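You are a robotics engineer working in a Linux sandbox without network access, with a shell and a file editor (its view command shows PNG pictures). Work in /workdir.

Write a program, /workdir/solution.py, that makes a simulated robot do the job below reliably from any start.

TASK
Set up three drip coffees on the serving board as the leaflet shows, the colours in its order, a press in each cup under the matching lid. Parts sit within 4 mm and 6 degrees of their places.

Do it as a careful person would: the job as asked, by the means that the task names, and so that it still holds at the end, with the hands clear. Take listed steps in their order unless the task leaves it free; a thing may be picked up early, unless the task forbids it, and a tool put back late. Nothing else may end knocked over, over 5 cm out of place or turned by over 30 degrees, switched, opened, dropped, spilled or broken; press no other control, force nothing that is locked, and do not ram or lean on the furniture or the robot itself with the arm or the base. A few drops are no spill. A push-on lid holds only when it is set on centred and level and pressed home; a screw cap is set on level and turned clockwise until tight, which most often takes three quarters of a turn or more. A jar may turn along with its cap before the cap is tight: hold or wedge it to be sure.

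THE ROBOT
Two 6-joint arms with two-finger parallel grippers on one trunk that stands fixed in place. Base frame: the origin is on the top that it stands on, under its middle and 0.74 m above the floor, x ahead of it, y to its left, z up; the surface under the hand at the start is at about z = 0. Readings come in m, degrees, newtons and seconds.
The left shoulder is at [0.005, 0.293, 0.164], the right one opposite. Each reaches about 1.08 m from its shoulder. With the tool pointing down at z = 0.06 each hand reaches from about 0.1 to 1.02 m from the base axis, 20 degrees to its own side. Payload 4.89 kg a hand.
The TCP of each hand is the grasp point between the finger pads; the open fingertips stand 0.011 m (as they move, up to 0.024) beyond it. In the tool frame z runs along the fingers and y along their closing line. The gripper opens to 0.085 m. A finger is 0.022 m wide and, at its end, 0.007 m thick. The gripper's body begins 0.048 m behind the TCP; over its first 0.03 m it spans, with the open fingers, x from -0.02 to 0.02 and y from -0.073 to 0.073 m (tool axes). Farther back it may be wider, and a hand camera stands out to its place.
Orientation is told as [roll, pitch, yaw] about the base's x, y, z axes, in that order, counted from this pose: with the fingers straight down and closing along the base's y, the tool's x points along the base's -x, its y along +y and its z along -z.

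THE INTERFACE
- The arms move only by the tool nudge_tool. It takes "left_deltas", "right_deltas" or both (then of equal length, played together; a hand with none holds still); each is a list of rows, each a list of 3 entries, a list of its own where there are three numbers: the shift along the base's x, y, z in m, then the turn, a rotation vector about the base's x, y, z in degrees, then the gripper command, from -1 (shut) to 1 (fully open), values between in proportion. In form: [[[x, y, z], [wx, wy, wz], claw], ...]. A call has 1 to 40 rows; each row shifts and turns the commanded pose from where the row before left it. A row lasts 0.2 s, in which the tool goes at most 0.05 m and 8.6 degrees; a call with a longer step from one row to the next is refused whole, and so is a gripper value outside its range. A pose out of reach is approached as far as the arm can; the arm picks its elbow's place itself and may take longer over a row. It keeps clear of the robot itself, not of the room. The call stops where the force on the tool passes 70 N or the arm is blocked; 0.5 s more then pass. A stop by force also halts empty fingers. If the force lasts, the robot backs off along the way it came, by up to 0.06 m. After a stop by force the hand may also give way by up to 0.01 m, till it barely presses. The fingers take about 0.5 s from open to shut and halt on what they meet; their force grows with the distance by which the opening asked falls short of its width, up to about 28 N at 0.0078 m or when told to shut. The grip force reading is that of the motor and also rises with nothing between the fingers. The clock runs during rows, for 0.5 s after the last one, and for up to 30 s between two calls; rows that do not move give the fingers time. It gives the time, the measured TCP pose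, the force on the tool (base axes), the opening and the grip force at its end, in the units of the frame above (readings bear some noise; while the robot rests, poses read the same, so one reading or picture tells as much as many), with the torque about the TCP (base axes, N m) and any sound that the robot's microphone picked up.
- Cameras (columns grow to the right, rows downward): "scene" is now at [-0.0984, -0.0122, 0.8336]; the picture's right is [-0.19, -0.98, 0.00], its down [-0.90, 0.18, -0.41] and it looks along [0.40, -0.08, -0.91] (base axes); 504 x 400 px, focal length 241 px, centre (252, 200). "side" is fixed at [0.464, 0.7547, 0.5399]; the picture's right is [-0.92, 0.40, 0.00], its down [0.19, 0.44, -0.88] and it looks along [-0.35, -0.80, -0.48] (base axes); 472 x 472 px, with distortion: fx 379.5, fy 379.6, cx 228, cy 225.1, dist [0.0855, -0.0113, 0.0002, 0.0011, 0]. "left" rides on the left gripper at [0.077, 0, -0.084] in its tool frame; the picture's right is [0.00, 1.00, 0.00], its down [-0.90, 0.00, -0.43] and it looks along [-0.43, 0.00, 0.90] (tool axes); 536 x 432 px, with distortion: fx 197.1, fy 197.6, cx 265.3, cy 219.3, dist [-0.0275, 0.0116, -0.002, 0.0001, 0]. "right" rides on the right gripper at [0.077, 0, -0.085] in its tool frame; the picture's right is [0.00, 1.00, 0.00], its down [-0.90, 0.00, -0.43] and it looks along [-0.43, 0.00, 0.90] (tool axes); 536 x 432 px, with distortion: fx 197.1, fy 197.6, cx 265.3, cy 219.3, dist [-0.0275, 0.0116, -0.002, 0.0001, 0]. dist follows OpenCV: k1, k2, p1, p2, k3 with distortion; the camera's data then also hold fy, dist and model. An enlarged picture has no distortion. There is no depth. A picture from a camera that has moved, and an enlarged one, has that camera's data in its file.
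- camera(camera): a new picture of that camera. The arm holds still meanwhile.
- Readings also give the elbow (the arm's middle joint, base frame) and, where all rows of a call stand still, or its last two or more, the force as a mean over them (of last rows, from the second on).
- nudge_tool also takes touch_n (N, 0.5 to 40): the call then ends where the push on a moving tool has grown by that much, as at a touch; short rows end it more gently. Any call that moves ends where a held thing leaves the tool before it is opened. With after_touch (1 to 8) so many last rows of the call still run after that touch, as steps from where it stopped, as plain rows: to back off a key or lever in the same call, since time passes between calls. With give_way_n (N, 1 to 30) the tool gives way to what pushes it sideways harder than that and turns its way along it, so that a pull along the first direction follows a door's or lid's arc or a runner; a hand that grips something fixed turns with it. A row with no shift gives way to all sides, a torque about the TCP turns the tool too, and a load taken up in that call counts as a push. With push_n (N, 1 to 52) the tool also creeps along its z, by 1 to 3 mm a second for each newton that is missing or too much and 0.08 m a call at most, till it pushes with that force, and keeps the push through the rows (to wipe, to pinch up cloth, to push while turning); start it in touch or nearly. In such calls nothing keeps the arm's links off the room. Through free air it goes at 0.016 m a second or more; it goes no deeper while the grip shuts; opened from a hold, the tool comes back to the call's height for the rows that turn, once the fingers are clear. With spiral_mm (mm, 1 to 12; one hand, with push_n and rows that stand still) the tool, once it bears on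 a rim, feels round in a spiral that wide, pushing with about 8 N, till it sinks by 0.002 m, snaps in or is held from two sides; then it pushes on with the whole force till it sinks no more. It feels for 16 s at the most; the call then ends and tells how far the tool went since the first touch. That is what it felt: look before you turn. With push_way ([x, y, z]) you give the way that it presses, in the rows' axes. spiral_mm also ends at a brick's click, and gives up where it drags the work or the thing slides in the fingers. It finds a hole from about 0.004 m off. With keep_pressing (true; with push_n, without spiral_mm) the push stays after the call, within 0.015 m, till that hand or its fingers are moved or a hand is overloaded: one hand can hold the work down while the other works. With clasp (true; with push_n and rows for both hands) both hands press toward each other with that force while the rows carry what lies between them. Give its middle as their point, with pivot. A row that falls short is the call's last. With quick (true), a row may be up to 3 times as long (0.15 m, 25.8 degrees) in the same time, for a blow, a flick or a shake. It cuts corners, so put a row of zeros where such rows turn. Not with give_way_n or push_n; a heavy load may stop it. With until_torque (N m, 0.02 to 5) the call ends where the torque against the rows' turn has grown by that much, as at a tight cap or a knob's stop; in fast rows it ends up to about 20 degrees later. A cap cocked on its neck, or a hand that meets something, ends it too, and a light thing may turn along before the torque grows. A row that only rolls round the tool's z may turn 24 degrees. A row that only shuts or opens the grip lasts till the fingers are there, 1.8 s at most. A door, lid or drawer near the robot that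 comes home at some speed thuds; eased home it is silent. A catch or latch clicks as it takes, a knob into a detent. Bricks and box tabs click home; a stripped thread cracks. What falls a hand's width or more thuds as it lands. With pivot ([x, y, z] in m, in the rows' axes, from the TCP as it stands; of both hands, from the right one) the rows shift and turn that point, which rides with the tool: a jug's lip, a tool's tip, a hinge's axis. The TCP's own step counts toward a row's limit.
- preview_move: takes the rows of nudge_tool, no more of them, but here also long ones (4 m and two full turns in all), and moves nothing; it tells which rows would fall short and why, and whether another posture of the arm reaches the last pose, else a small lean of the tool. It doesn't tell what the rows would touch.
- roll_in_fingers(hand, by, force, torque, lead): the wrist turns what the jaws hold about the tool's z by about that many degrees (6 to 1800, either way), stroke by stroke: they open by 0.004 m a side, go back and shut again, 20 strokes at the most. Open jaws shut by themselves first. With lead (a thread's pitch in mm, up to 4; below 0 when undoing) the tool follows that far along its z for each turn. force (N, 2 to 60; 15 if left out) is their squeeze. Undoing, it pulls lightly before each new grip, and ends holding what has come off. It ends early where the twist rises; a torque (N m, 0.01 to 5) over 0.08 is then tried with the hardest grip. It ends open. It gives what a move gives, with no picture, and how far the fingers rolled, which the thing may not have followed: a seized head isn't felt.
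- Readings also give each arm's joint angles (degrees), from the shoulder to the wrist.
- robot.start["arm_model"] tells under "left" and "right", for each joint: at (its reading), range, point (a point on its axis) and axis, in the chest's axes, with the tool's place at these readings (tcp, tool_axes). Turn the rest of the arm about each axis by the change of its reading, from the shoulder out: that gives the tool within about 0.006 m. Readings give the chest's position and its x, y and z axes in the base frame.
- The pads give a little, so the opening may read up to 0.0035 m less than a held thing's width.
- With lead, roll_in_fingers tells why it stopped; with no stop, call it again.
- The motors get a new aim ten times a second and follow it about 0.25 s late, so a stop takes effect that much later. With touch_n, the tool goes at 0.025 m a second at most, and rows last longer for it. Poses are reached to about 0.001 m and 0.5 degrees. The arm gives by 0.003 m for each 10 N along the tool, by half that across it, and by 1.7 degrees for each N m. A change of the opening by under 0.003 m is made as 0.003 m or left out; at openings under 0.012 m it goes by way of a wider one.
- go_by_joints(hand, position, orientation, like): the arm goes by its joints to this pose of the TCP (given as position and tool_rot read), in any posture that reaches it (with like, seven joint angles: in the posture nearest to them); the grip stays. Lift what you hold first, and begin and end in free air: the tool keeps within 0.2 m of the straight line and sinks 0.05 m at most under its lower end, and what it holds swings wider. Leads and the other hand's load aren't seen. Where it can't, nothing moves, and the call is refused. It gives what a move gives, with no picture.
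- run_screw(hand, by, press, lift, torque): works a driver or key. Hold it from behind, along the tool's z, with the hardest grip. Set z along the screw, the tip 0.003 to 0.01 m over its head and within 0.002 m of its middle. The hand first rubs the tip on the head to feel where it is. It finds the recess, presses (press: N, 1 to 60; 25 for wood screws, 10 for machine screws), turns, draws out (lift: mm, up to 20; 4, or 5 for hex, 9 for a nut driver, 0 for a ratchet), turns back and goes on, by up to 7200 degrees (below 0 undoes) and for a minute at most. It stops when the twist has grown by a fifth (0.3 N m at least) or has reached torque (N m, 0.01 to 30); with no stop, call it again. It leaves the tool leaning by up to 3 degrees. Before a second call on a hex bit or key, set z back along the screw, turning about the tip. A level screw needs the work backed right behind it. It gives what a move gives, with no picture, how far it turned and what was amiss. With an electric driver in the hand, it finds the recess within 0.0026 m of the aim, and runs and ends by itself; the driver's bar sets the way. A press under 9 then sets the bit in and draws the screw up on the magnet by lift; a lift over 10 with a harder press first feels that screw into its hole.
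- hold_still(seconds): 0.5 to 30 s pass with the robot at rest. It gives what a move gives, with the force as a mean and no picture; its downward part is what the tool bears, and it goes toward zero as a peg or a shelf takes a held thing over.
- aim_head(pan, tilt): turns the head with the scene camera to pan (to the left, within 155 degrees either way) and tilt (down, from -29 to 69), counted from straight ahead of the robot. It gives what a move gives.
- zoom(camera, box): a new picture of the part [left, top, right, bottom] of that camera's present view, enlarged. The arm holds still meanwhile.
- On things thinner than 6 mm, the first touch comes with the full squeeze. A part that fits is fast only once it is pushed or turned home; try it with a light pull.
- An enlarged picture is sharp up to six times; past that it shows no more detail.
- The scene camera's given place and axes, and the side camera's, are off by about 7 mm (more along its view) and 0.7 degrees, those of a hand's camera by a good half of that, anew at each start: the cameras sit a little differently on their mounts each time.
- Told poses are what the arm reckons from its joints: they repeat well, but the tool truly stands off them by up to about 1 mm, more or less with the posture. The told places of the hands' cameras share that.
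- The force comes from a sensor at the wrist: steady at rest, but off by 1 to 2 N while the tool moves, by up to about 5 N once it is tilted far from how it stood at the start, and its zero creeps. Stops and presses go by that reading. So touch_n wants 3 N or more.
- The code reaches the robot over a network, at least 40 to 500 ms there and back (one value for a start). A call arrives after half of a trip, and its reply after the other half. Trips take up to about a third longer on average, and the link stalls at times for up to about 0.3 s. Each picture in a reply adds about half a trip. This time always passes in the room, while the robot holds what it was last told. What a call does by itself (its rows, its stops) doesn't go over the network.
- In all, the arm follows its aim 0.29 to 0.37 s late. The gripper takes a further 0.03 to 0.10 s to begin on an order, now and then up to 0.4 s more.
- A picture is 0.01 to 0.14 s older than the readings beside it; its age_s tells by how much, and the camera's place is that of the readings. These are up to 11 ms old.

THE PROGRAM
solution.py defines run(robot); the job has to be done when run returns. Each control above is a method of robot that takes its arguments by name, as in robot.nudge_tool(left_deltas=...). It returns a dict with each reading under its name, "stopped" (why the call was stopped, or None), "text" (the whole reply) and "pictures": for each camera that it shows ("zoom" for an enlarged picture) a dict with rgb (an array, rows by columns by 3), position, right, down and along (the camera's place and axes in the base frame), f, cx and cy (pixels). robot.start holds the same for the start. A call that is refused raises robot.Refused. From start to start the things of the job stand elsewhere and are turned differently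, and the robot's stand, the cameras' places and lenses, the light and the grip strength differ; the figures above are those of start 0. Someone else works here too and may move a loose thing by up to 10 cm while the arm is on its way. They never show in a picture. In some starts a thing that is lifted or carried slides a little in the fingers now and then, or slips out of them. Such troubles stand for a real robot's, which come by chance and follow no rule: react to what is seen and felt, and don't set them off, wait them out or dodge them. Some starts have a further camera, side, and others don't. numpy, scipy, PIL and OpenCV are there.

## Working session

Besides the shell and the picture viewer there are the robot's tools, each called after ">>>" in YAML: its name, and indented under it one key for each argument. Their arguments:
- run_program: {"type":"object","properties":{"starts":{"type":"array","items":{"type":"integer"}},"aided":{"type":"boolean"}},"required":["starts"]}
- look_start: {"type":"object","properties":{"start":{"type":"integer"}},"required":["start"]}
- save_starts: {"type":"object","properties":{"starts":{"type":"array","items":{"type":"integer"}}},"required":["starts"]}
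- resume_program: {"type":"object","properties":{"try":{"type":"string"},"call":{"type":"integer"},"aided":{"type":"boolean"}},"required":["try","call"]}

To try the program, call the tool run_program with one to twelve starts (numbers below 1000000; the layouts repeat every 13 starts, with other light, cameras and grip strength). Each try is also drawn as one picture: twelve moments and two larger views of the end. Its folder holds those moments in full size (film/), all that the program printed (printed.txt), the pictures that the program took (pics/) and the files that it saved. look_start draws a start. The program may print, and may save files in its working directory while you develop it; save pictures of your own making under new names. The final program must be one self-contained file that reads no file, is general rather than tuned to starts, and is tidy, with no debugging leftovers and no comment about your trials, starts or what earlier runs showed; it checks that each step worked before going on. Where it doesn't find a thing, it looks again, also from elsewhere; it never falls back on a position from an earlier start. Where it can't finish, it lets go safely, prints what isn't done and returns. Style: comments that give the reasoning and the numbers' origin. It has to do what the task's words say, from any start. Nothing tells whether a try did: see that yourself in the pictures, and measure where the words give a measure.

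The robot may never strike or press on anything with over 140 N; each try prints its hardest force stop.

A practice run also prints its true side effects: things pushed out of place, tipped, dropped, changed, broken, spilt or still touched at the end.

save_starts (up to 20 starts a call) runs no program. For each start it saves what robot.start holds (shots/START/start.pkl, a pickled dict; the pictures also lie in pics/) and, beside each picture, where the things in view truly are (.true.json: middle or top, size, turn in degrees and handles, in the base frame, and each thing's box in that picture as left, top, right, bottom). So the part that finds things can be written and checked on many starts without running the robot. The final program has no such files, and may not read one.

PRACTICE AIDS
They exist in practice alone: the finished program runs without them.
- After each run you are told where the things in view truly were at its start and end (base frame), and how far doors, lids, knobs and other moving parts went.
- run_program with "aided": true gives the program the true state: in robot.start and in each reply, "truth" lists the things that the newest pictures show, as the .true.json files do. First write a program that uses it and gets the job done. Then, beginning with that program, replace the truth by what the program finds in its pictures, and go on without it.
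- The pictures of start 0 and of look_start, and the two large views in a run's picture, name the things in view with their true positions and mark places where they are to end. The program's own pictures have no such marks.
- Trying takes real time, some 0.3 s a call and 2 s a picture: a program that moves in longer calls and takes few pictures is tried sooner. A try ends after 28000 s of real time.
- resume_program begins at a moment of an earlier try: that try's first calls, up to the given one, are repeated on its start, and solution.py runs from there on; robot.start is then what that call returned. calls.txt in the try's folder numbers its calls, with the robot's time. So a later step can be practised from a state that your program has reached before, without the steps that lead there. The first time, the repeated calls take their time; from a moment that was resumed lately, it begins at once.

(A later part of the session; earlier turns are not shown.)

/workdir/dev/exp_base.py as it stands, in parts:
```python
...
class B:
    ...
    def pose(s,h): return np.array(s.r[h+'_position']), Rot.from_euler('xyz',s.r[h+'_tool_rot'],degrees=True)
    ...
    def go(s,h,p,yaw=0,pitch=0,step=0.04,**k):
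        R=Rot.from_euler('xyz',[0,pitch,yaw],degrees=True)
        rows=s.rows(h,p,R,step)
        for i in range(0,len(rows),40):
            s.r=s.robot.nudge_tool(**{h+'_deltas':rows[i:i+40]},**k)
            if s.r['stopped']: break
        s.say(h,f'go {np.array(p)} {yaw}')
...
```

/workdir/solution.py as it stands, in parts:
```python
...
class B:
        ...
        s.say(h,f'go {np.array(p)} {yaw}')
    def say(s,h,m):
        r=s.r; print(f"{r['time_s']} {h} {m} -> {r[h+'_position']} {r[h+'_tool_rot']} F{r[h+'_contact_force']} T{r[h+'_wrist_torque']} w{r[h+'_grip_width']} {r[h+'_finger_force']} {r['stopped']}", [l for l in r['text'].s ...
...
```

View /workdir/view/m.png

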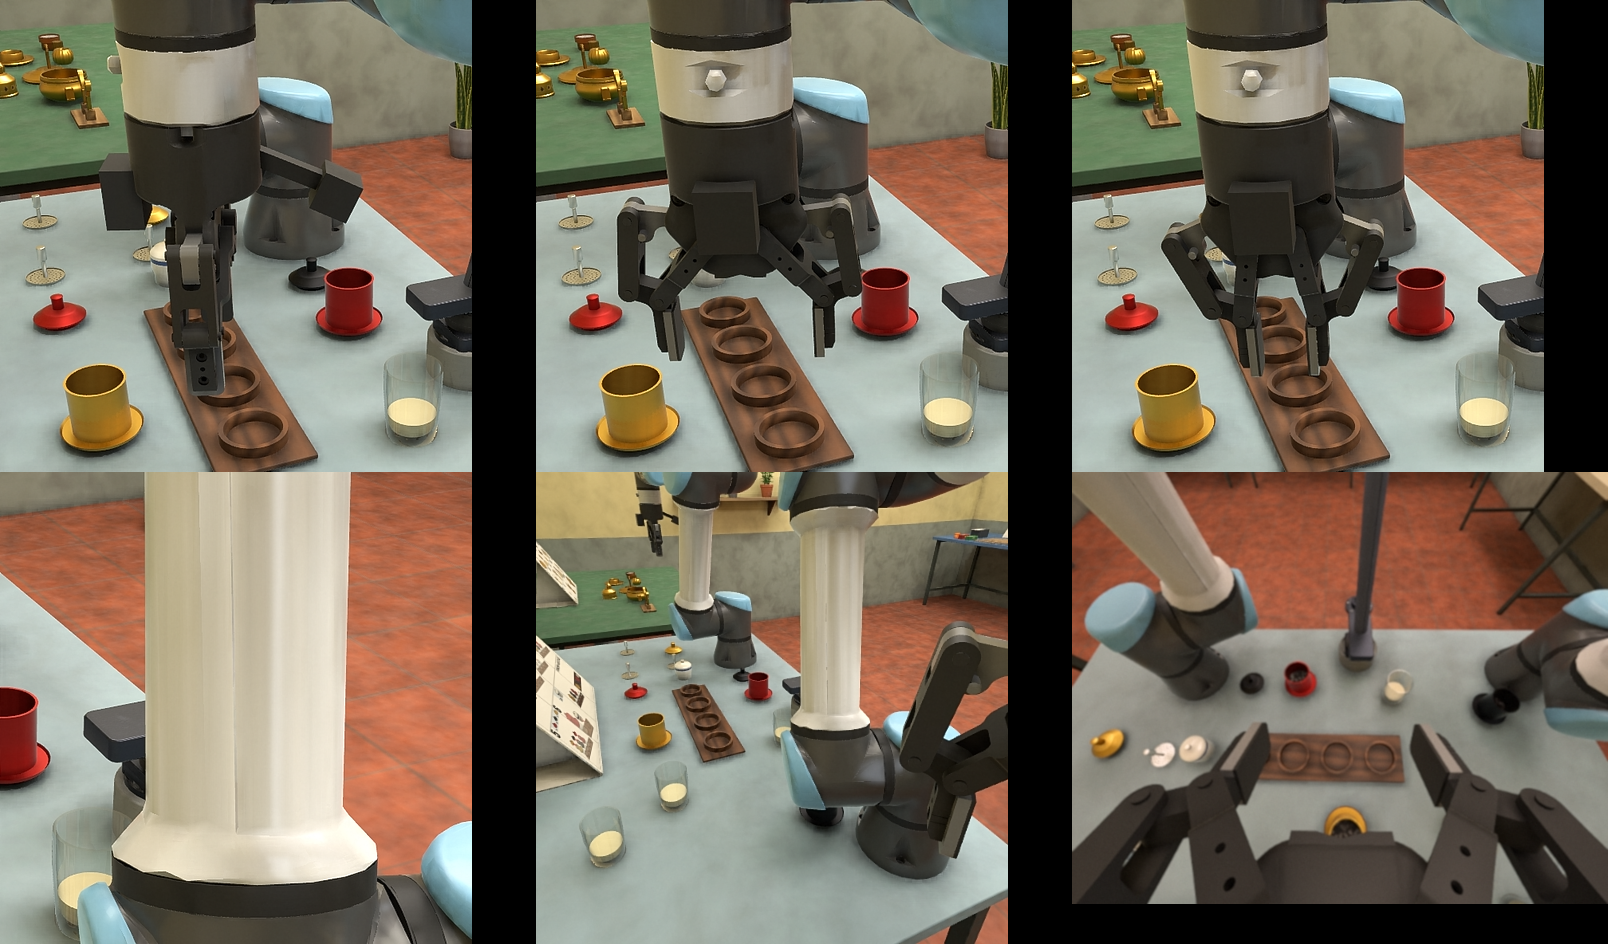

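```bash
cd /workdir; cat > dev/q1.py <<'E'
import json,cv2,numpy as np
def load(f):
    p={k:(np.array(v) if isinstance(v,list) else v) for k,v in json.load(open(f+'.json')).items()}
    p['rgb']=cv2.imread(f+'.png')[...,::-1]; return p
def project(p,X):
    d=X-p['position']; z=d@p['along']; x=d@p['right']/z; y=d@p['down']/z
    if 'dist' in p:
        k1,k2,p1,p2,k3=p['dist']; r2=x*x+y*y; s=1+r2*(k1+r2*(k2+r2*k3))
        x,y=x*s+2*p1*x*y+p2*(r2+2*x*x), y*s+p1*(r2+2*y*y)+2*p2*x*y
    return np.stack([p['cx']+p['f']*x,p['cy']+p.get('fy',p['f'])*y],-1)
if __name__=='__main__':
    out=[]
    for f,z in (('runs/005_start0/pics/019_left',0.02),('runs/005_start0/pics/019_left',0.008),('runs/005_start0/pics/037_left',0.02)):
        p=load(f)
        a=np.radians(-91); u=np.array([np.cos(a),np.sin(a),0]); v=np.array([np.sin(a),-np.cos(a),0])
        U,V=np.meshgrid(np.arange(-0.2,0.2,0.00025),np.arange(-0.06,0.06,0.00025))
        X=np.array([0.267,-0.089,z])+U[...,None]*u+V[...,None]*v
        uv=project(p,X).astype(np.float32)
        im=cv2.remap(np.ascontiguousarray(p['rgb'][...,::-1]),uv[...,0],uv[...,1],cv2.INTER_CUBIC)
        for k in range(0,1600,40): cv2.line(im,(k,235),(k,245 if k%200 else 260),(255,255,0),1)
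        out.append(im)
    cv2.imwrite('view/m.png',np.vstack(out))
E
python3 dev/q1.py
```

```text
(no output)
```

View /workdir/view/m.png

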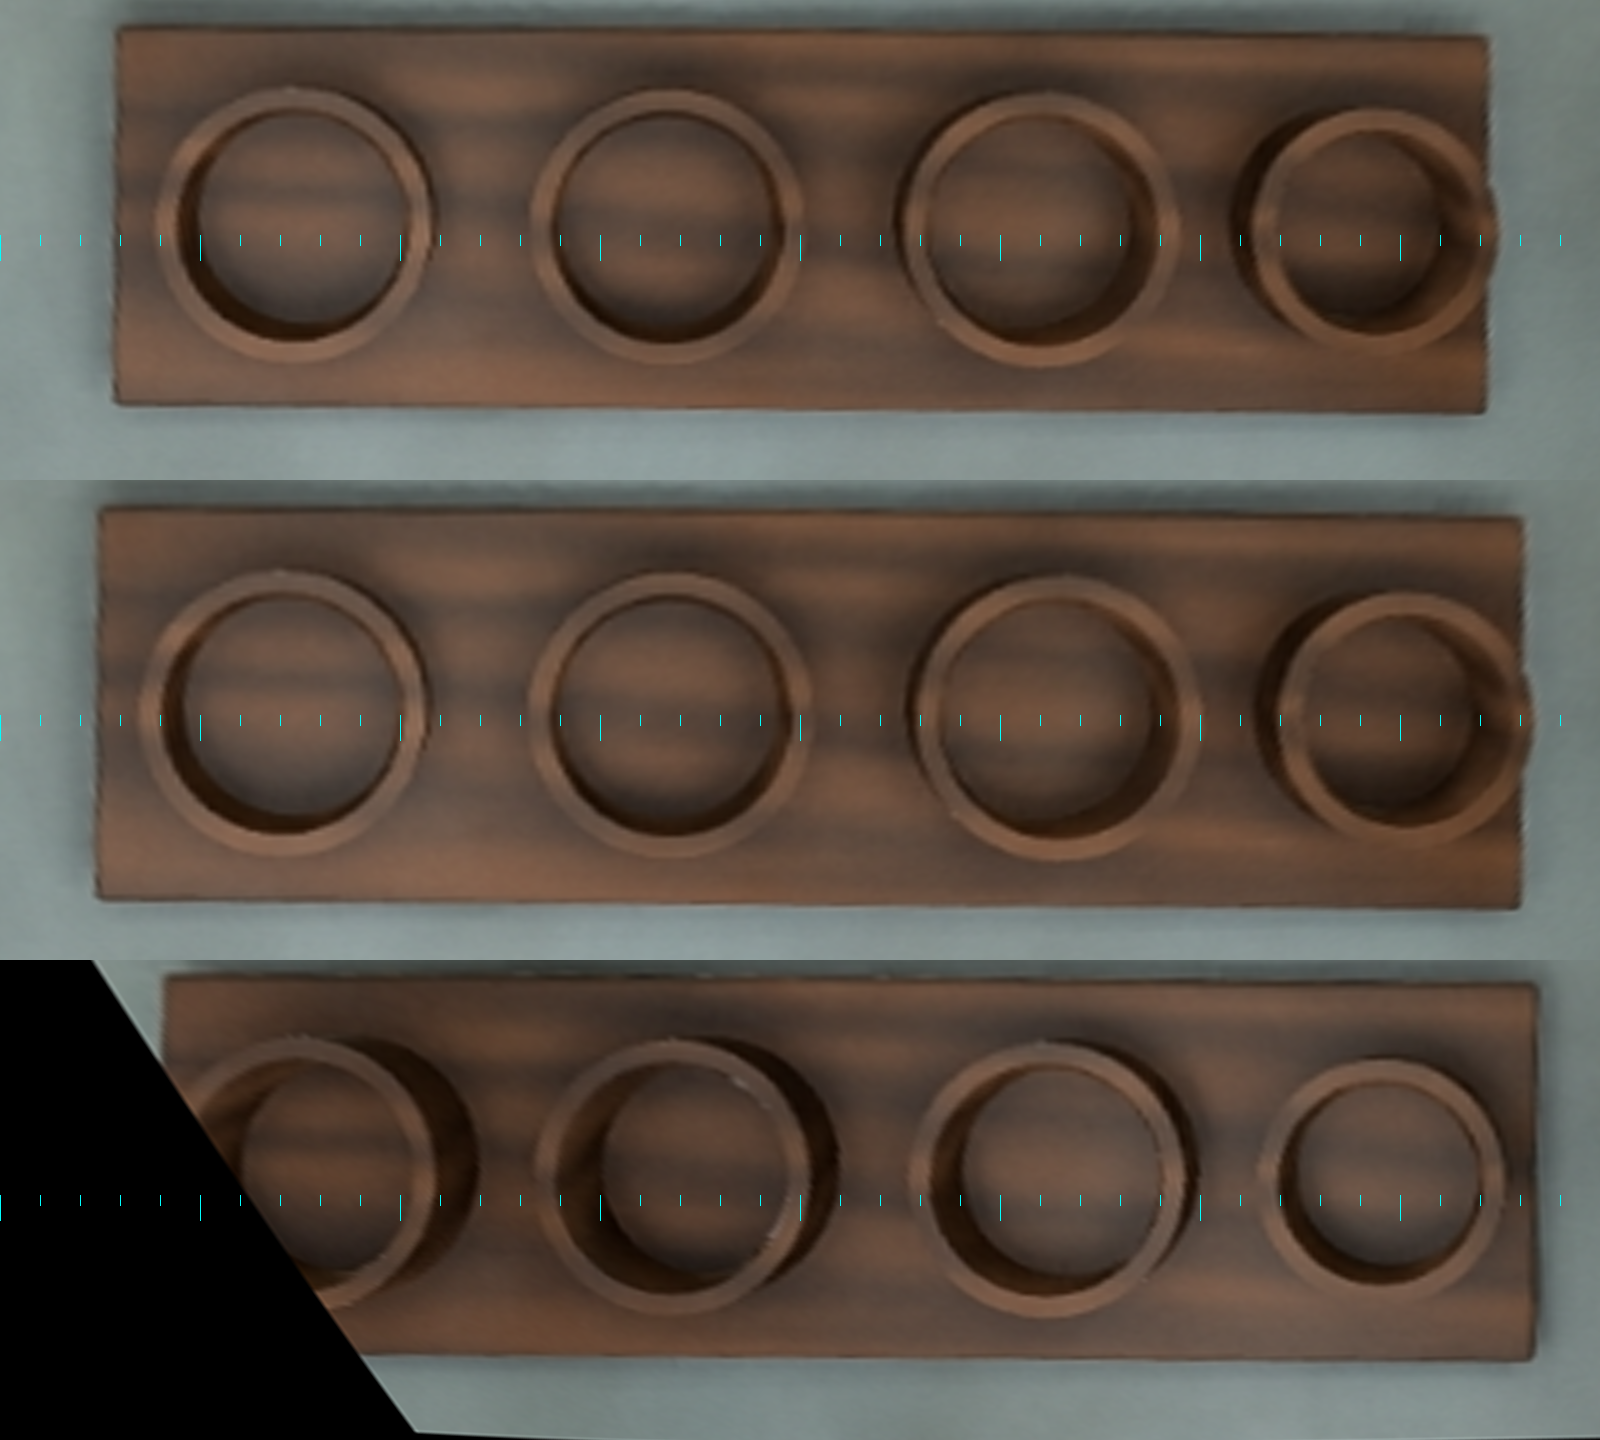

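```bash
cd /workdir; mkdir -p src; cat > src/a_head.py <<'E'
"""Set up three drip coffees (phin filters) on the serving board, as the leaflet shows.

The leaflet's steps are: a glass into each large ring, a cup onto each glass in the drawn order
of colours, a press into each cup, the matching lid onto each cup, the sugar pot into the small ring.

Outline
  1. The head camera surveys the table and reads the colour order off the leaflet.
  2. Each hand camera's mounting error is measured on the board, whose shape is known.
  3. Each part is moved by the hand and the hand posture that leave the most room. It is looked at
     again just before the grasp, measured in the fingers, lowered by touch and looked at once more.

Lengths are in metres and angles in degrees unless a name says otherwise. The sizes of the parts,
the board and the gripper were measured in enlarged pictures.
"""
import itertools
from dataclasses import dataclass, field

import cv2
import numpy as np
from scipy import ndimage
from scipy.spatial.transform import Rotation

UP = np.array([0.0, 0.0, 1.0])
SIDES = ("left", "right")
COLOURS = ("red", "gold", "black")


def turn(axis, degrees):
    """Rotation matrix (or a stack of them) about one of the base's axes."""
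    return Rotation.from_euler(axis, degrees, degrees=True).as_matrix()


def unit(v):
    return v / np.maximum(np.linalg.norm(v, axis=-1, keepdims=True), 1e-12)


def wrap(degrees):
    return (degrees + 180.0) % 360.0 - 180.0


def at_height(xy, z):
    return np.array([xy[0], xy[1], z])

E
cat > src/c_arm.py <<'E'

# ---------------------------------------------------------------------------------------------
# The robot's shape, for telling how much room a pose leaves
# ---------------------------------------------------------------------------------------------

# Link lengths and sideways offsets, from robot.start["arm_model"].
SHOULDER_Z, UPPER_ARM, FOREARM = 0.164, 0.425, 0.392
UPPER_ARM_OFFSET, WRIST_OFFSET, WRIST_LINK, WRIST_TO_TCP = 0.138, 0.134, 0.100, 0.242
FULL_OPENING = 0.085
FINGERS_DOWN = np.diag([-1.0, 1.0, -1.0])   # the tool's axes at roll = pitch = yaw = 0
# The head's mast as balls (x, y, z, radius): its foot, the lug on the foot, the pole leaning back.
MAST = np.array([[0, 0, 0.03, 0.05], [0, 0, 0.07, 0.05], [0.045, 0, 0.095, 0.03]]
                + [[-0.02 - 0.11 * t, 0, 0.12 + 0.7 * t, 0.035] for t in np.linspace(0, 1, 16)])


def tool_axes(yaw, lean=0.0):
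    """The tool turned by yaw and leant about its closing line; a positive lean raises the camera."""
    return turn("z", yaw) @ turn("y", lean) @ FINGERS_DOWN


def fingertip(opening):
    """How far the tips stand beyond the TCP. The fingers swing on 57 mm links, 11 to 24 mm."""
    return 0.024 - 0.057 + np.sqrt(0.057 ** 2 - (opening / 2 - 0.0063) ** 2)


def gripper_balls(opening):
    """The gripper as balls (x, y, z, radius) in the tool frame."""
    half, tip = opening / 2, fingertip(opening)
    finger = [(x, half + 0.005 + out, tip - back, 0.006)
              for x in (-0.006, 0.006) for back, out in ((0.005, 0), (0.015, 0.003), (0.027, 0.003))]
    elbow_y = 0.048 + 0.12 * opening
    finger += [(0, half + 0.017, tip - 0.047, 0.015), (0, (half + 0.017 + elbow_y) / 2, -0.06, 0.016),
               (0, elbow_y, -0.085, 0.017), (0, 0.015, -0.068, 0.021)]
    body = [(0, 0, -0.105, 0.04), (0, 0, -0.135, 0.04), (0, 0, -0.17, 0.04),
            (-0.043, 0, -0.082, 0.021), (-0.043, 0, -0.1, 0.021),      # the block opposite the camera
            (0.055, 0, -0.105, 0.015), (0.081, 0, -0.093, 0.023)]      # the camera and its bracket
    return np.array(finger + [(x, -y, z, r) for x, y, z, r in finger] + body)


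def ball_chain(start, end, count, radius):
    """Balls along a link, for N poses at once: (N, count, 4)."""
    t = np.linspace(0, 1, count)[None, :, None]
    centres = start[:, None] * (1 - t) + end[:, None] * t
    return np.concatenate([centres, np.full(centres.shape[:2] + (1,), radius)], axis=2)


def gap_between(a, b):
    """Smallest gap between two sets of balls, (N, A, 4) and (N or 1, B, 4), for each of N poses."""
    apart = np.linalg.norm(a[:, :, None, :3] - b[:, None, :, :3], axis=3)
    return (apart - a[:, :, None, 3] - b[:, None, :, 3]).min(axis=(1, 2))


@dataclass
class Body:
    """One arm at N poses: its balls, and whether each pose is within the joints' ranges."""
    root: np.ndarray      # base, shoulder housing and upper arm
    middle: np.ndarray    # elbow and forearm
    hand: np.ndarray      # wrist and gripper
    reached: np.ndarray

    def balls(self):
        return np.concatenate([self.root, self.middle, self.hand], axis=1)


class ArmShape:
    """Inverse kinematics of one arm in its usual posture: elbow up, wrist ahead of the forearm."""

    def __init__(self, side, model):
        self.base = np.array(model["point"][0][:2] + [0.0])
        self.sign = 1.0 if side == "left" else -1.0    # the arms are mirror images

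    def polar(self, tcp, axes):
        """Heading of the arm's plane, and the wrist's distance from the base within that plane."""
        wrist = tcp - WRIST_TO_TCP * axes[..., 2] - self.base
        distance = np.maximum(np.hypot(wrist[..., 0], wrist[..., 1]), WRIST_OFFSET)
        heading = np.arctan2(wrist[..., 1], wrist[..., 0]) + self.sign * np.arcsin(WRIST_OFFSET / distance)
        return np.degrees(heading), np.sqrt(distance ** 2 - WRIST_OFFSET ** 2)

    def directions(self, heading):
        """Unit vectors along the arm's plane and toward the side that the shoulder stands out to."""
        c, s = np.cos(np.radians(heading)), np.sin(np.radians(heading))
        return np.stack([c, s, 0 * c], -1), self.sign * np.stack([s, -c, 0 * c], -1)

    def from_polar(self, heading, reach, height, twist, lean):
        """Poses from the polar description; twist is the tool's yaw counted from the heading."""
        ahead, aside = self.directions(heading)
        axes = tool_axes(heading + twist, lean)
        tcp = self.base + reach[..., None] * ahead + WRIST_OFFSET * aside + WRIST_TO_TCP * axes[..., 2]
        tcp[..., 2] = height
        return tcp, axes

    def body(self, tcp, axes, opening):
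        heading, reach = self.polar(tcp, axes)
        ahead, aside = self.directions(heading)
        wrist = tcp - WRIST_TO_TCP * axes[:, :, 2]
        link = self.sign * unit(np.cross(axes[:, :, 2], aside))
        wrist_root = wrist - WRIST_LINK * link
        hub = np.broadcast_to(self.base + SHOULDER_Z * UP, wrist.shape)
        out, up = ((wrist_root - hub) * ahead).sum(1), wrist_root[:, 2] - SHOULDER_Z
        span = np.hypot(out, up)
        bend = np.arccos(np.clip((span ** 2 - UPPER_ARM ** 2 - FOREARM ** 2) / (2 * UPPER_ARM * FOREARM), -1, 1))
        lift = np.arctan2(out, up) - np.arctan2(FOREARM * np.sin(bend), UPPER_ARM + FOREARM * np.cos(bend))
        elbow = hub + UPPER_ARM * (np.sin(lift)[:, None] * ahead + np.cos(lift)[:, None] * UP)
        twist = np.arctan2((axes[:, :, 1] * link).sum(1), -(axes[:, :, 0] * link).sum(1))
        # A few degrees inside the joints' ranges, and well away from the singular postures.
        reached = ((reach > 0.07) & (np.degrees(bend) > 20) & (np.degrees(bend) < 160)
                   & (np.degrees(lift) > -88) & (np.abs(np.degrees(twist)) < 168) & (np.abs(heading) < 165))
        grip = gripper_balls(opening)
        grip = np.concatenate([tcp[:, None] + np.einsum("nij,kj->nki", axes, grip[:, :3]),
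                               np.broadcast_to(grip[:, 3:], (len(tcp), len(grip), 1))], axis=2)
        offset = UPPER_ARM_OFFSET * aside
        root = [ball_chain(hub - 0.15 * UP, hub - 0.12 * UP, 2, 0.076), ball_chain(hub - 0.08 * UP, hub, 3, 0.062),
                ball_chain(hub + 0.05 * aside, hub + 0.155 * aside, 4, 0.062),
                ball_chain(hub + offset, elbow + offset, 10, 0.055)]
        middle = [ball_chain(elbow + 0.155 * aside, elbow, 4, 0.062),
                  ball_chain(elbow, wrist_root - WRIST_OFFSET * aside, 9, 0.046)]
        hand = [ball_chain(wrist_root - (WRIST_OFFSET + 0.01) * aside, wrist_root, 4, 0.044),
                ball_chain(wrist_root - 0.02 * link, wrist, 4, 0.044),
                ball_chain(wrist - 0.02 * axes[:, :, 2], wrist + 0.04 * axes[:, :, 2], 2, 0.044), grip]
        return Body(*(np.concatenate(group, axis=1) for group in (root, middle, hand)), reached)

E
cat src/a_head.py src/c_arm.py dev/exp_base.py > solution.py; cat >> solution.py <<'E'
import re
def run(robot):
    b=B(robot); S={s:ArmShape(s,robot.start['arm_model'][s]) for s in SIDES}
    b.go('left',[0.35,0.3,0.33]); b.go('right',[0.35,-0.75,0.35],yaw=-30)
    def cur(h):
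        p,R=b.pose(h); return p[None],(R.as_matrix()@FINGERS_DOWN)[None]
    rng=np.random.default_rng(1); log=[]
    def probe(h,goal,yaw,lean):
        o='left' if h=='right' else 'right'
        p0,A0=cur(h); hd0,r0=S[h].polar(p0,A0); A1=tool_axes(yaw,lean); hd1,r1=S[h].polar(np.array(goal),A1)
        y0=b.r[h+'_tool_rot'][2]
        t=np.linspace(0,1,21); k0=np.array([hd0[0],r0[0],p0[0,2],wrap(y0-hd0[0]),0]); k1=np.array([hd1,r1,p0[0,2],wrap(yaw-hd1),lean]); k2=k1.copy(); k2[2]=goal[2]
        K=np.vstack([k0+(k1-k0)*t[:,None],k1+(k2-k1)*t[1:,None]])
        P,A=S[h].from_polar(*K.T)
        rows=[[list(P[i+1]-P[i]),list(Rot.from_matrix(A[i+1]@A[i].T).as_rotvec(degrees=True)),1] for i in range(40)]
        txt=robot.preview_move(**{h+'_deltas':rows})['text']
        bd=S[h].body(P,A,0.085); ob=S[o].body(*cur(o),0.085).balls()
        g=np.stack([gap_between(bd.hand,bd.root),gap_between(bd.balls(),MAST[None]),gap_between(bd.balls(),ob),bd.reached],1)
        m=re.search(r'row (\d+)',txt); i=int(m.group(1)) if m else None
        why=txt[txt.find('('):][:70] if m else ''
        log.append((h,goal,yaw,lean,i,why,g))
    for k in range(60):
        a=rng.uniform(-2,1.2); r=rng.uniform(0.12,0.24); lean=rng.choice([0,0,20,35])
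        probe('left',[0.06+r*np.cos(a),0.42+r*np.sin(a),0.05],np.degrees(a)+(rng.uniform(-100,140) if lean==0 else rng.uniform(-40,40)),lean)
    for k in range(30):
        probe('left',[rng.uniform(-0.03,0.16),rng.uniform(-0.15,0.15),0.05],rng.uniform(-160,60),0)
    for k in range(30):
        probe('left',[rng.uniform(0.1,0.35),rng.uniform(-0.45,-0.2),0.05],rng.uniform(-160,60),0)
    b.go('right',[0.0,-0.8,0.35],yaw=-100)
    b.go('right',[-0.15,-0.7,0.35],yaw=-140)
    for k in range(30):
        probe('left',[rng.uniform(0.05,0.25),rng.uniform(-0.45,-0.2),0.05],rng.uniform(-160,60),0)
    pickle.dump(log,open('probe.pkl','wb'))
E
```

```text
(no output)
```

>>> run_program:
  starts: [0]
  aided: true

```text
start 0: the program ran to its end; ended at 29 s after 154 calls; force stops 0; side effects: none; picture: runs/008_start0/film.png
truly, at the start (base frame, m): serving board middle [0.267, -0.089, 0.01], turned -91.0 degrees; coffee glass middle [0.523, 0.252, 0.039], turned -136.0 degrees; gold phin cup middle [0.403, -0.036, 0.032], turned -134.0 degrees; phin press middle [0.413, -0.428, 0.023], turned -4.0 degrees; gold phin lid middle [0.243, -0.577, 0.019], turned 49.0 degrees; coffee glass middle [0.401, 0.18, 0.039], turned 109.0 degrees; black phin cup middle [0.156, 0.317, 0.032], turned -84.0 degrees; phin press middle [0.266, -0.446, 0.023], turned 77.0 degrees; black phin lid middle [0.087, -0.274, 0.019], turned 97.0 degrees; coffee glass middle [0.117, 0.086, 0.039], turned -10.0 degrees; red phin cup middle [0.087, -0.147, 0.032], turned 50.0 degrees; phin press middle [0.398, -0.628, 0.023], turned 58.0 degrees; red phin lid middle [0.411, -0.295, 0.019], turned -46.0 degrees; sugar pot middle [0.258, -0.354, 0.031], turned 126.0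 degrees; leaflet middle [0.616, -0.167, 0.133], turned -90.0 degrees; burner ear middle [0.241, -1.126, 0.05], turned 90.0 degrees
truly, at the end (base frame, m): serving board middle [0.267, -0.089, 0.01], turned -91.0 degrees; coffee glass middle [0.523, 0.252, 0.039], turned -136.0 degrees; gold phin cup middle [0.403, -0.036, 0.032], turned -134.0 degrees; phin press middle [0.413, -0.428, 0.023], turned -4.0 degrees; gold phin lid middle [0.243, -0.577, 0.019], turned 49.0 degrees; coffee glass middle [0.401, 0.18, 0.039], turned 109.0 degrees; black phin cup middle [0.156, 0.317, 0.032], turned -84.0 degrees; phin press middle [0.266, -0.446, 0.023], turned 77.0 degrees; black phin lid middle [0.087, -0.274, 0.019], turned 97.0 degrees; coffee glass middle [0.117, 0.086, 0.039], turned -10.0 degrees; red phin cup middle [0.087, -0.147, 0.032], turned 50.0 degrees; phin press middle [0.398, -0.628, 0.023], turned 58.0 degrees; red phin lid middle [0.411, -0.295, 0.019], turned -46.0 degrees; sugar pot middle [0.258, -0.354, 0.031], turned 126.0 degrees
2.6 left go [0.35 0.3  0.33] 0 -> [0.35, 0.2999, 0.3303] [-0.1, -0.1, 0.0] F[0.6, -0.2, -0.1] T[0.04, 0.09, 0.0] w0.0853 0.0 None []
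4.3 right go [ 0.35 -0.75  0.35] -30 -> [0.3502, -0.7493, 0.3497] [0.1, -0.1, -30.1] F[-0.7, 0.3, 0.2] T[-0.05, -0.09, -0.01] w0.0853 0.1 None []
23.4 right go [ 0.   -0.8   0.35] -100 -> [-0.0006, -0.7998, 0.3501] [0.1, 0.3, -99.8] F[0.0, 0.5, 0.1] T[-0.05, 0.01, -0.01] w0.0853 0.1 None []
25.2 right go [-0.15 -0.7   0.35] -140 -> [-0.1498, -0.7, 0.3499] [0.0, -0.1, -140.0] F[-0.3, -0.1, 0.2] T[0.02, -0.04, 0.0] w0.0853 0.1 None []
```

```bash
cd /workdir; python3 - <<'E'
import pickle,glob,numpy as np
np.set_printoptions(precision=3,suppress=True,linewidth=200)
L=pickle.load(open(glob.glob('runs/008*/**/probe.pkl',recursive=True)[0],'rb'))
ok=[]
for k,(h,goal,yaw,lean,i,why,g) in enumerate(L):
    if i is None: ok.append(g.min(0))
    elif g[:i+1,3].min()>0: print(k,np.array(goal),int(yaw),lean,'row',i,g[i-1,:3],g[i,:3],why[8:48])
ok=np.array(ok); print(len(ok)); print(np.sort(ok[:,:3],0)[:8].T, (ok[:,3]==0).sum())
E
```

```text
65
[[ 0.011  0.02   0.021  0.027  0.029  0.031  0.031  0.034]
 [-0.048 -0.036 -0.02  -0.019 -0.016 -0.012 -0.011 -0.01 ]
 [-0.014  0.014  0.021  0.027  0.041  0.047  0.047  0.05 ]] 65
```

```bash
cd /workdir; sed -i 's/unit(np.cross(axes\[:, :, 2\], aside))/unit(np.cross(aside, axes[:, :, 2]))/' src/c_arm.py solution.py; sed -i 's/^    def say(s,h,m):/    def say(s,h,m):\n        return/' solution.py; cat > dev/probe_an.py <<'E'
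import pickle,glob,numpy as np
np.set_printoptions(precision=3,suppress=True,linewidth=200)
L=pickle.load(open(sorted(glob.glob('runs/*/**/probe.pkl',recursive=True))[-1],'rb'))
ok=[]
for k,(h,goal,yaw,lean,i,why,g) in enumerate(L):
    if i is None: ok.append(g.min(0))
    elif g[:i+1,3].min()>0 and g[:i+1,:3].min()>-0.002: print(k,np.array(goal),int(yaw),lean,'row',i,g[i-1,:3],g[i,:3],why[8:48])
ok=np.array(ok); print(len(ok)); print(np.sort(ok[:,:3],0)[:8].T, (ok[:,3]==0).sum())
E
```

```text
(no output)
```

>>> run_program:
  starts: [0]
  aided: true

```text
start 0: the program ran to its end; ended at 29 s after 154 calls; force stops 0; side effects: none; picture: runs/009_start0/film.png
truly, at the start (base frame, m): serving board middle [0.267, -0.089, 0.01], turned -91.0 degrees; coffee glass middle [0.523, 0.252, 0.039], turned -136.0 degrees; gold phin cup middle [0.403, -0.036, 0.032], turned -134.0 degrees; phin press middle [0.413, -0.428, 0.023], turned -4.0 degrees; gold phin lid middle [0.243, -0.577, 0.019], turned 49.0 degrees; coffee glass middle [0.401, 0.18, 0.039], turned 109.0 degrees; black phin cup middle [0.156, 0.317, 0.032], turned -84.0 degrees; phin press middle [0.266, -0.446, 0.023], turned 77.0 degrees; black phin lid middle [0.087, -0.274, 0.019], turned 97.0 degrees; coffee glass middle [0.117, 0.086, 0.039], turned -10.0 degrees; red phin cup middle [0.087, -0.147, 0.032], turned 50.0 degrees; phin press middle [0.398, -0.628, 0.023], turned 58.0 degrees; red phin lid middle [0.411, -0.295, 0.019], turned -46.0 degrees; sugar pot middle [0.258, -0.354, 0.031], turned 126.0 degrees; leaflet middle [0.616, -0.167, 0.133], turned -90.0 degrees; burner ear middle [0.241, -1.126, 0.05], turned 90.0 degrees
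truly, at the end (base frame, m): serving board middle [0.267, -0.089, 0.01], turned -91.0 degrees; coffee glass middle [0.523, 0.252, 0.039], turned -136.0 degrees; gold phin cup middle [0.403, -0.036, 0.032], turned -134.0 degrees; phin press middle [0.413, -0.428, 0.023], turned -4.0 degrees; gold phin lid middle [0.243, -0.577, 0.019], turned 49.0 degrees; coffee glass middle [0.401, 0.18, 0.039], turned 109.0 degrees; black phin cup middle [0.156, 0.317, 0.032], turned -84.0 degrees; phin press middle [0.266, -0.446, 0.023], turned 77.0 degrees; black phin lid middle [0.087, -0.274, 0.019], turned 97.0 degrees; coffee glass middle [0.117, 0.086, 0.039], turned -10.0 degrees; red phin cup middle [0.087, -0.147, 0.032], turned 50.0 degrees; phin press middle [0.398, -0.628, 0.023], turned 58.0 degrees; red phin lid middle [0.411, -0.295, 0.019], turned -46.0 degrees; sugar pot middle [0.258, -0.354, 0.031], turned 126.0 degrees
```

```bash
cd /workdir; python3 dev/probe_an.py
```

```text
1 [0.152 0.276 0.05 ] 41 0 row 28 [0.024 0.173 0.468] [0.016 0.173 0.47 ]  the arm would meet the robot's body; sh
2 [0.203 0.302 0.05 ] 41 0 row 34 [0.017 0.178 0.51 ] [0.007 0.178 0.512]  the arm would meet the robot's body; sh
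5 [0.093 0.272 0.05 ] 2 0 row 28 [0.012 0.175 0.469] [0.002 0.175 0.472]  the arm would meet the robot's body; sh
6 [0.14  0.261 0.05 ] 67 0 row 28 [0.026 0.175 0.444] [0.017 0.175 0.446]  the arm would meet the robot's body; sh
10 [0.134 0.52  0.05 ] 50 20 row 28 [0.02  0.074 0.291] [0.011 0.073 0.291]  the arm would meet the robot's body; sh
17 [0.112 0.311 0.05 ] -52 35 row 29 [0.018 0.185 0.4  ] [0.01  0.185 0.404]  the arm would meet the robot's body; sh
20 [0.069 0.242 0.05 ] -85 0 row 29 [0.024 0.178 0.447] [0.017 0.176 0.449]  the arm would meet the robot's body; sh
21 [0.182 0.406 0.05 ] 7 35 row 29 [0.019 0.059 0.388] [0.011 0.06  0.388]  the arm would meet the robot's body; sh
22 [0.189 0.597 0.05 ] 112 0 row 38 [0.015 0.093 0.31 ] [0.013 0.1   0.317]  the arm would meet the robot's body; sh
24 [0.161 0.498 0.05 ] 10 35 row 35 [0.019 0.097 0.328] [0.02  0.106 0.332]  the arm would meet the robot's body; sh
34 [0.223 0.322 0.05 ] 43 0 row 34 [0.017 0.155 0.51 ] [0.007 0.155 0.51 ]  the arm would meet the robot's body; sh
37 [0.163 0.261 0.05 ] 76 0 row 29 [0.031 0.174 0.44 ] [0.025 0.174 0.442]  the arm would meet the robot's body; sh
43 [0.177 0.318 0.05 ] 62 0 row 27 [0.02  0.137 0.482] [0.008 0.138 0.485]  the arm would meet the robot's body; sh
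45 [0.128 0.21  0.05 ] -78 0 row 40 [0.033 0.147 0.444] [0.024 0.144 0.446]  the arm would meet the robot's body; sh
47 [0.149 0.278 0.05 ] -22 20 row 36 [0.018 0.174 0.473] [0.009 0.174 0.475]  the arm would meet the robot's body; sh
51 [0.158 0.234 0.05 ] -55 0 row 39 [0.009 0.167 0.465] [0.009 0.165 0.467]  the arm would meet the robot's body; sh
53 [0.115 0.561 0.05 ] 172 0 row 27 [0.017 0.284 0.362] [0.005 0.283 0.361]  the arm would meet the robot's body; sh
55 [0.172 0.472 0.05 ] 20 20 row 28 [0.019 0.011 0.272] [0.01  0.01  0.271]  the arm would meet the robot's body; sh
58 [0.283 0.406 0.05 ] 40 0 row 38 [0.016 0.039 0.383] [0.014 0.043 0.383]  the arm would meet the robot's body; sh
90 [ 0.169 -0.312  0.05 ] -37 0 row 17 [0.273 0.137 0.061] [0.273 0.121 0.018]  the arm would meet the other arm; short
91 [ 0.225 -0.344  0.05 ] -33 0 row 18 [0.273 0.109 0.049] [0.273 0.088 0.008]  the arm would meet the other arm; short
93 [ 0.114 -0.354  0.05 ] -36 0 row 16 [0.273 0.135 0.061] [0.273 0.117 0.015]  the arm would meet the other arm; short
94 [ 0.255 -0.387  0.05 ] -72 0 row 18 [0.273 0.096 0.057] [0.274 0.075 0.017]  the arm would meet the other arm; short
96 [ 0.116 -0.437  0.05 ] -113 0 row 16 [0.273 0.105 0.05 ] [0.273 0.08  0.005]  the arm would meet the other arm; short
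97 [ 0.134 -0.204  0.05 ] -159 0 row 19 [0.273 0.161 0.028] [0.273 0.143 0.002]  the arm would meet the other arm; short
98 [ 0.191 -0.435  0.05 ] -19 0 row 17 [0.273 0.093 0.045] [ 0.274  0.069 -0.001]  the arm would meet the other arm; short
99 [ 0.112 -0.433  0.05 ] -142 0 row 16 [0.273 0.106 0.048] [0.273 0.081 0.002]  the arm would meet the other arm; short
100 [ 0.168 -0.306  0.05 ] 17 0 row 17 [0.273 0.14  0.055] [0.273 0.125 0.013]  the arm would meet the other arm; short
105 [ 0.231 -0.33   0.05 ] -40 0 row 18 [0.273 0.114 0.057] [0.273 0.096 0.016]  the arm would meet the other arm; short
107 [ 0.328 -0.321  0.05 ] -93 0 row 20 [0.273 0.092 0.051] [0.274 0.071 0.015]  the arm would meet the other arm; short
115 [ 0.207 -0.419  0.05 ] 52 0 row 17 [0.273 0.1   0.049] [0.274 0.079 0.019]  the arm would meet the other arm; short
116 [ 0.273 -0.242  0.05 ] -81 0 row 20 [0.273 0.123 0.043] [0.273 0.108 0.006]  the arm would meet the other arm; short
118 [ 0.149 -0.331  0.05 ] -75 0 row 17 [0.273 0.129 0.043] [ 0.273  0.112 -0.001]  the arm would meet the other arm; short
119 [ 0.253 -0.387  0.05 ] -137 0 row 18 [0.273 0.096 0.056] [0.274 0.074 0.016]  the arm would meet the other arm; short
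122 [ 0.213 -0.333  0.05 ] -99 0 row 18 [0.273 0.112 0.043] [ 0.273  0.093 -0.002]  the arm would meet the other arm; short
124 [ 0.179 -0.38   0.05 ] -3 0 row 17 [0.273 0.111 0.051] [0.273 0.088 0.003]  the arm would meet the other arm; short
65
[[ 0.011  0.027  0.028  0.029  0.031  0.031  0.033  0.034]
 [-0.012 -0.011 -0.01  -0.006 -0.005  0.001  0.002  0.008]
 [-0.004 -0.003 -0.002  0.005  0.008  0.014  0.014  0.019]] 0
```

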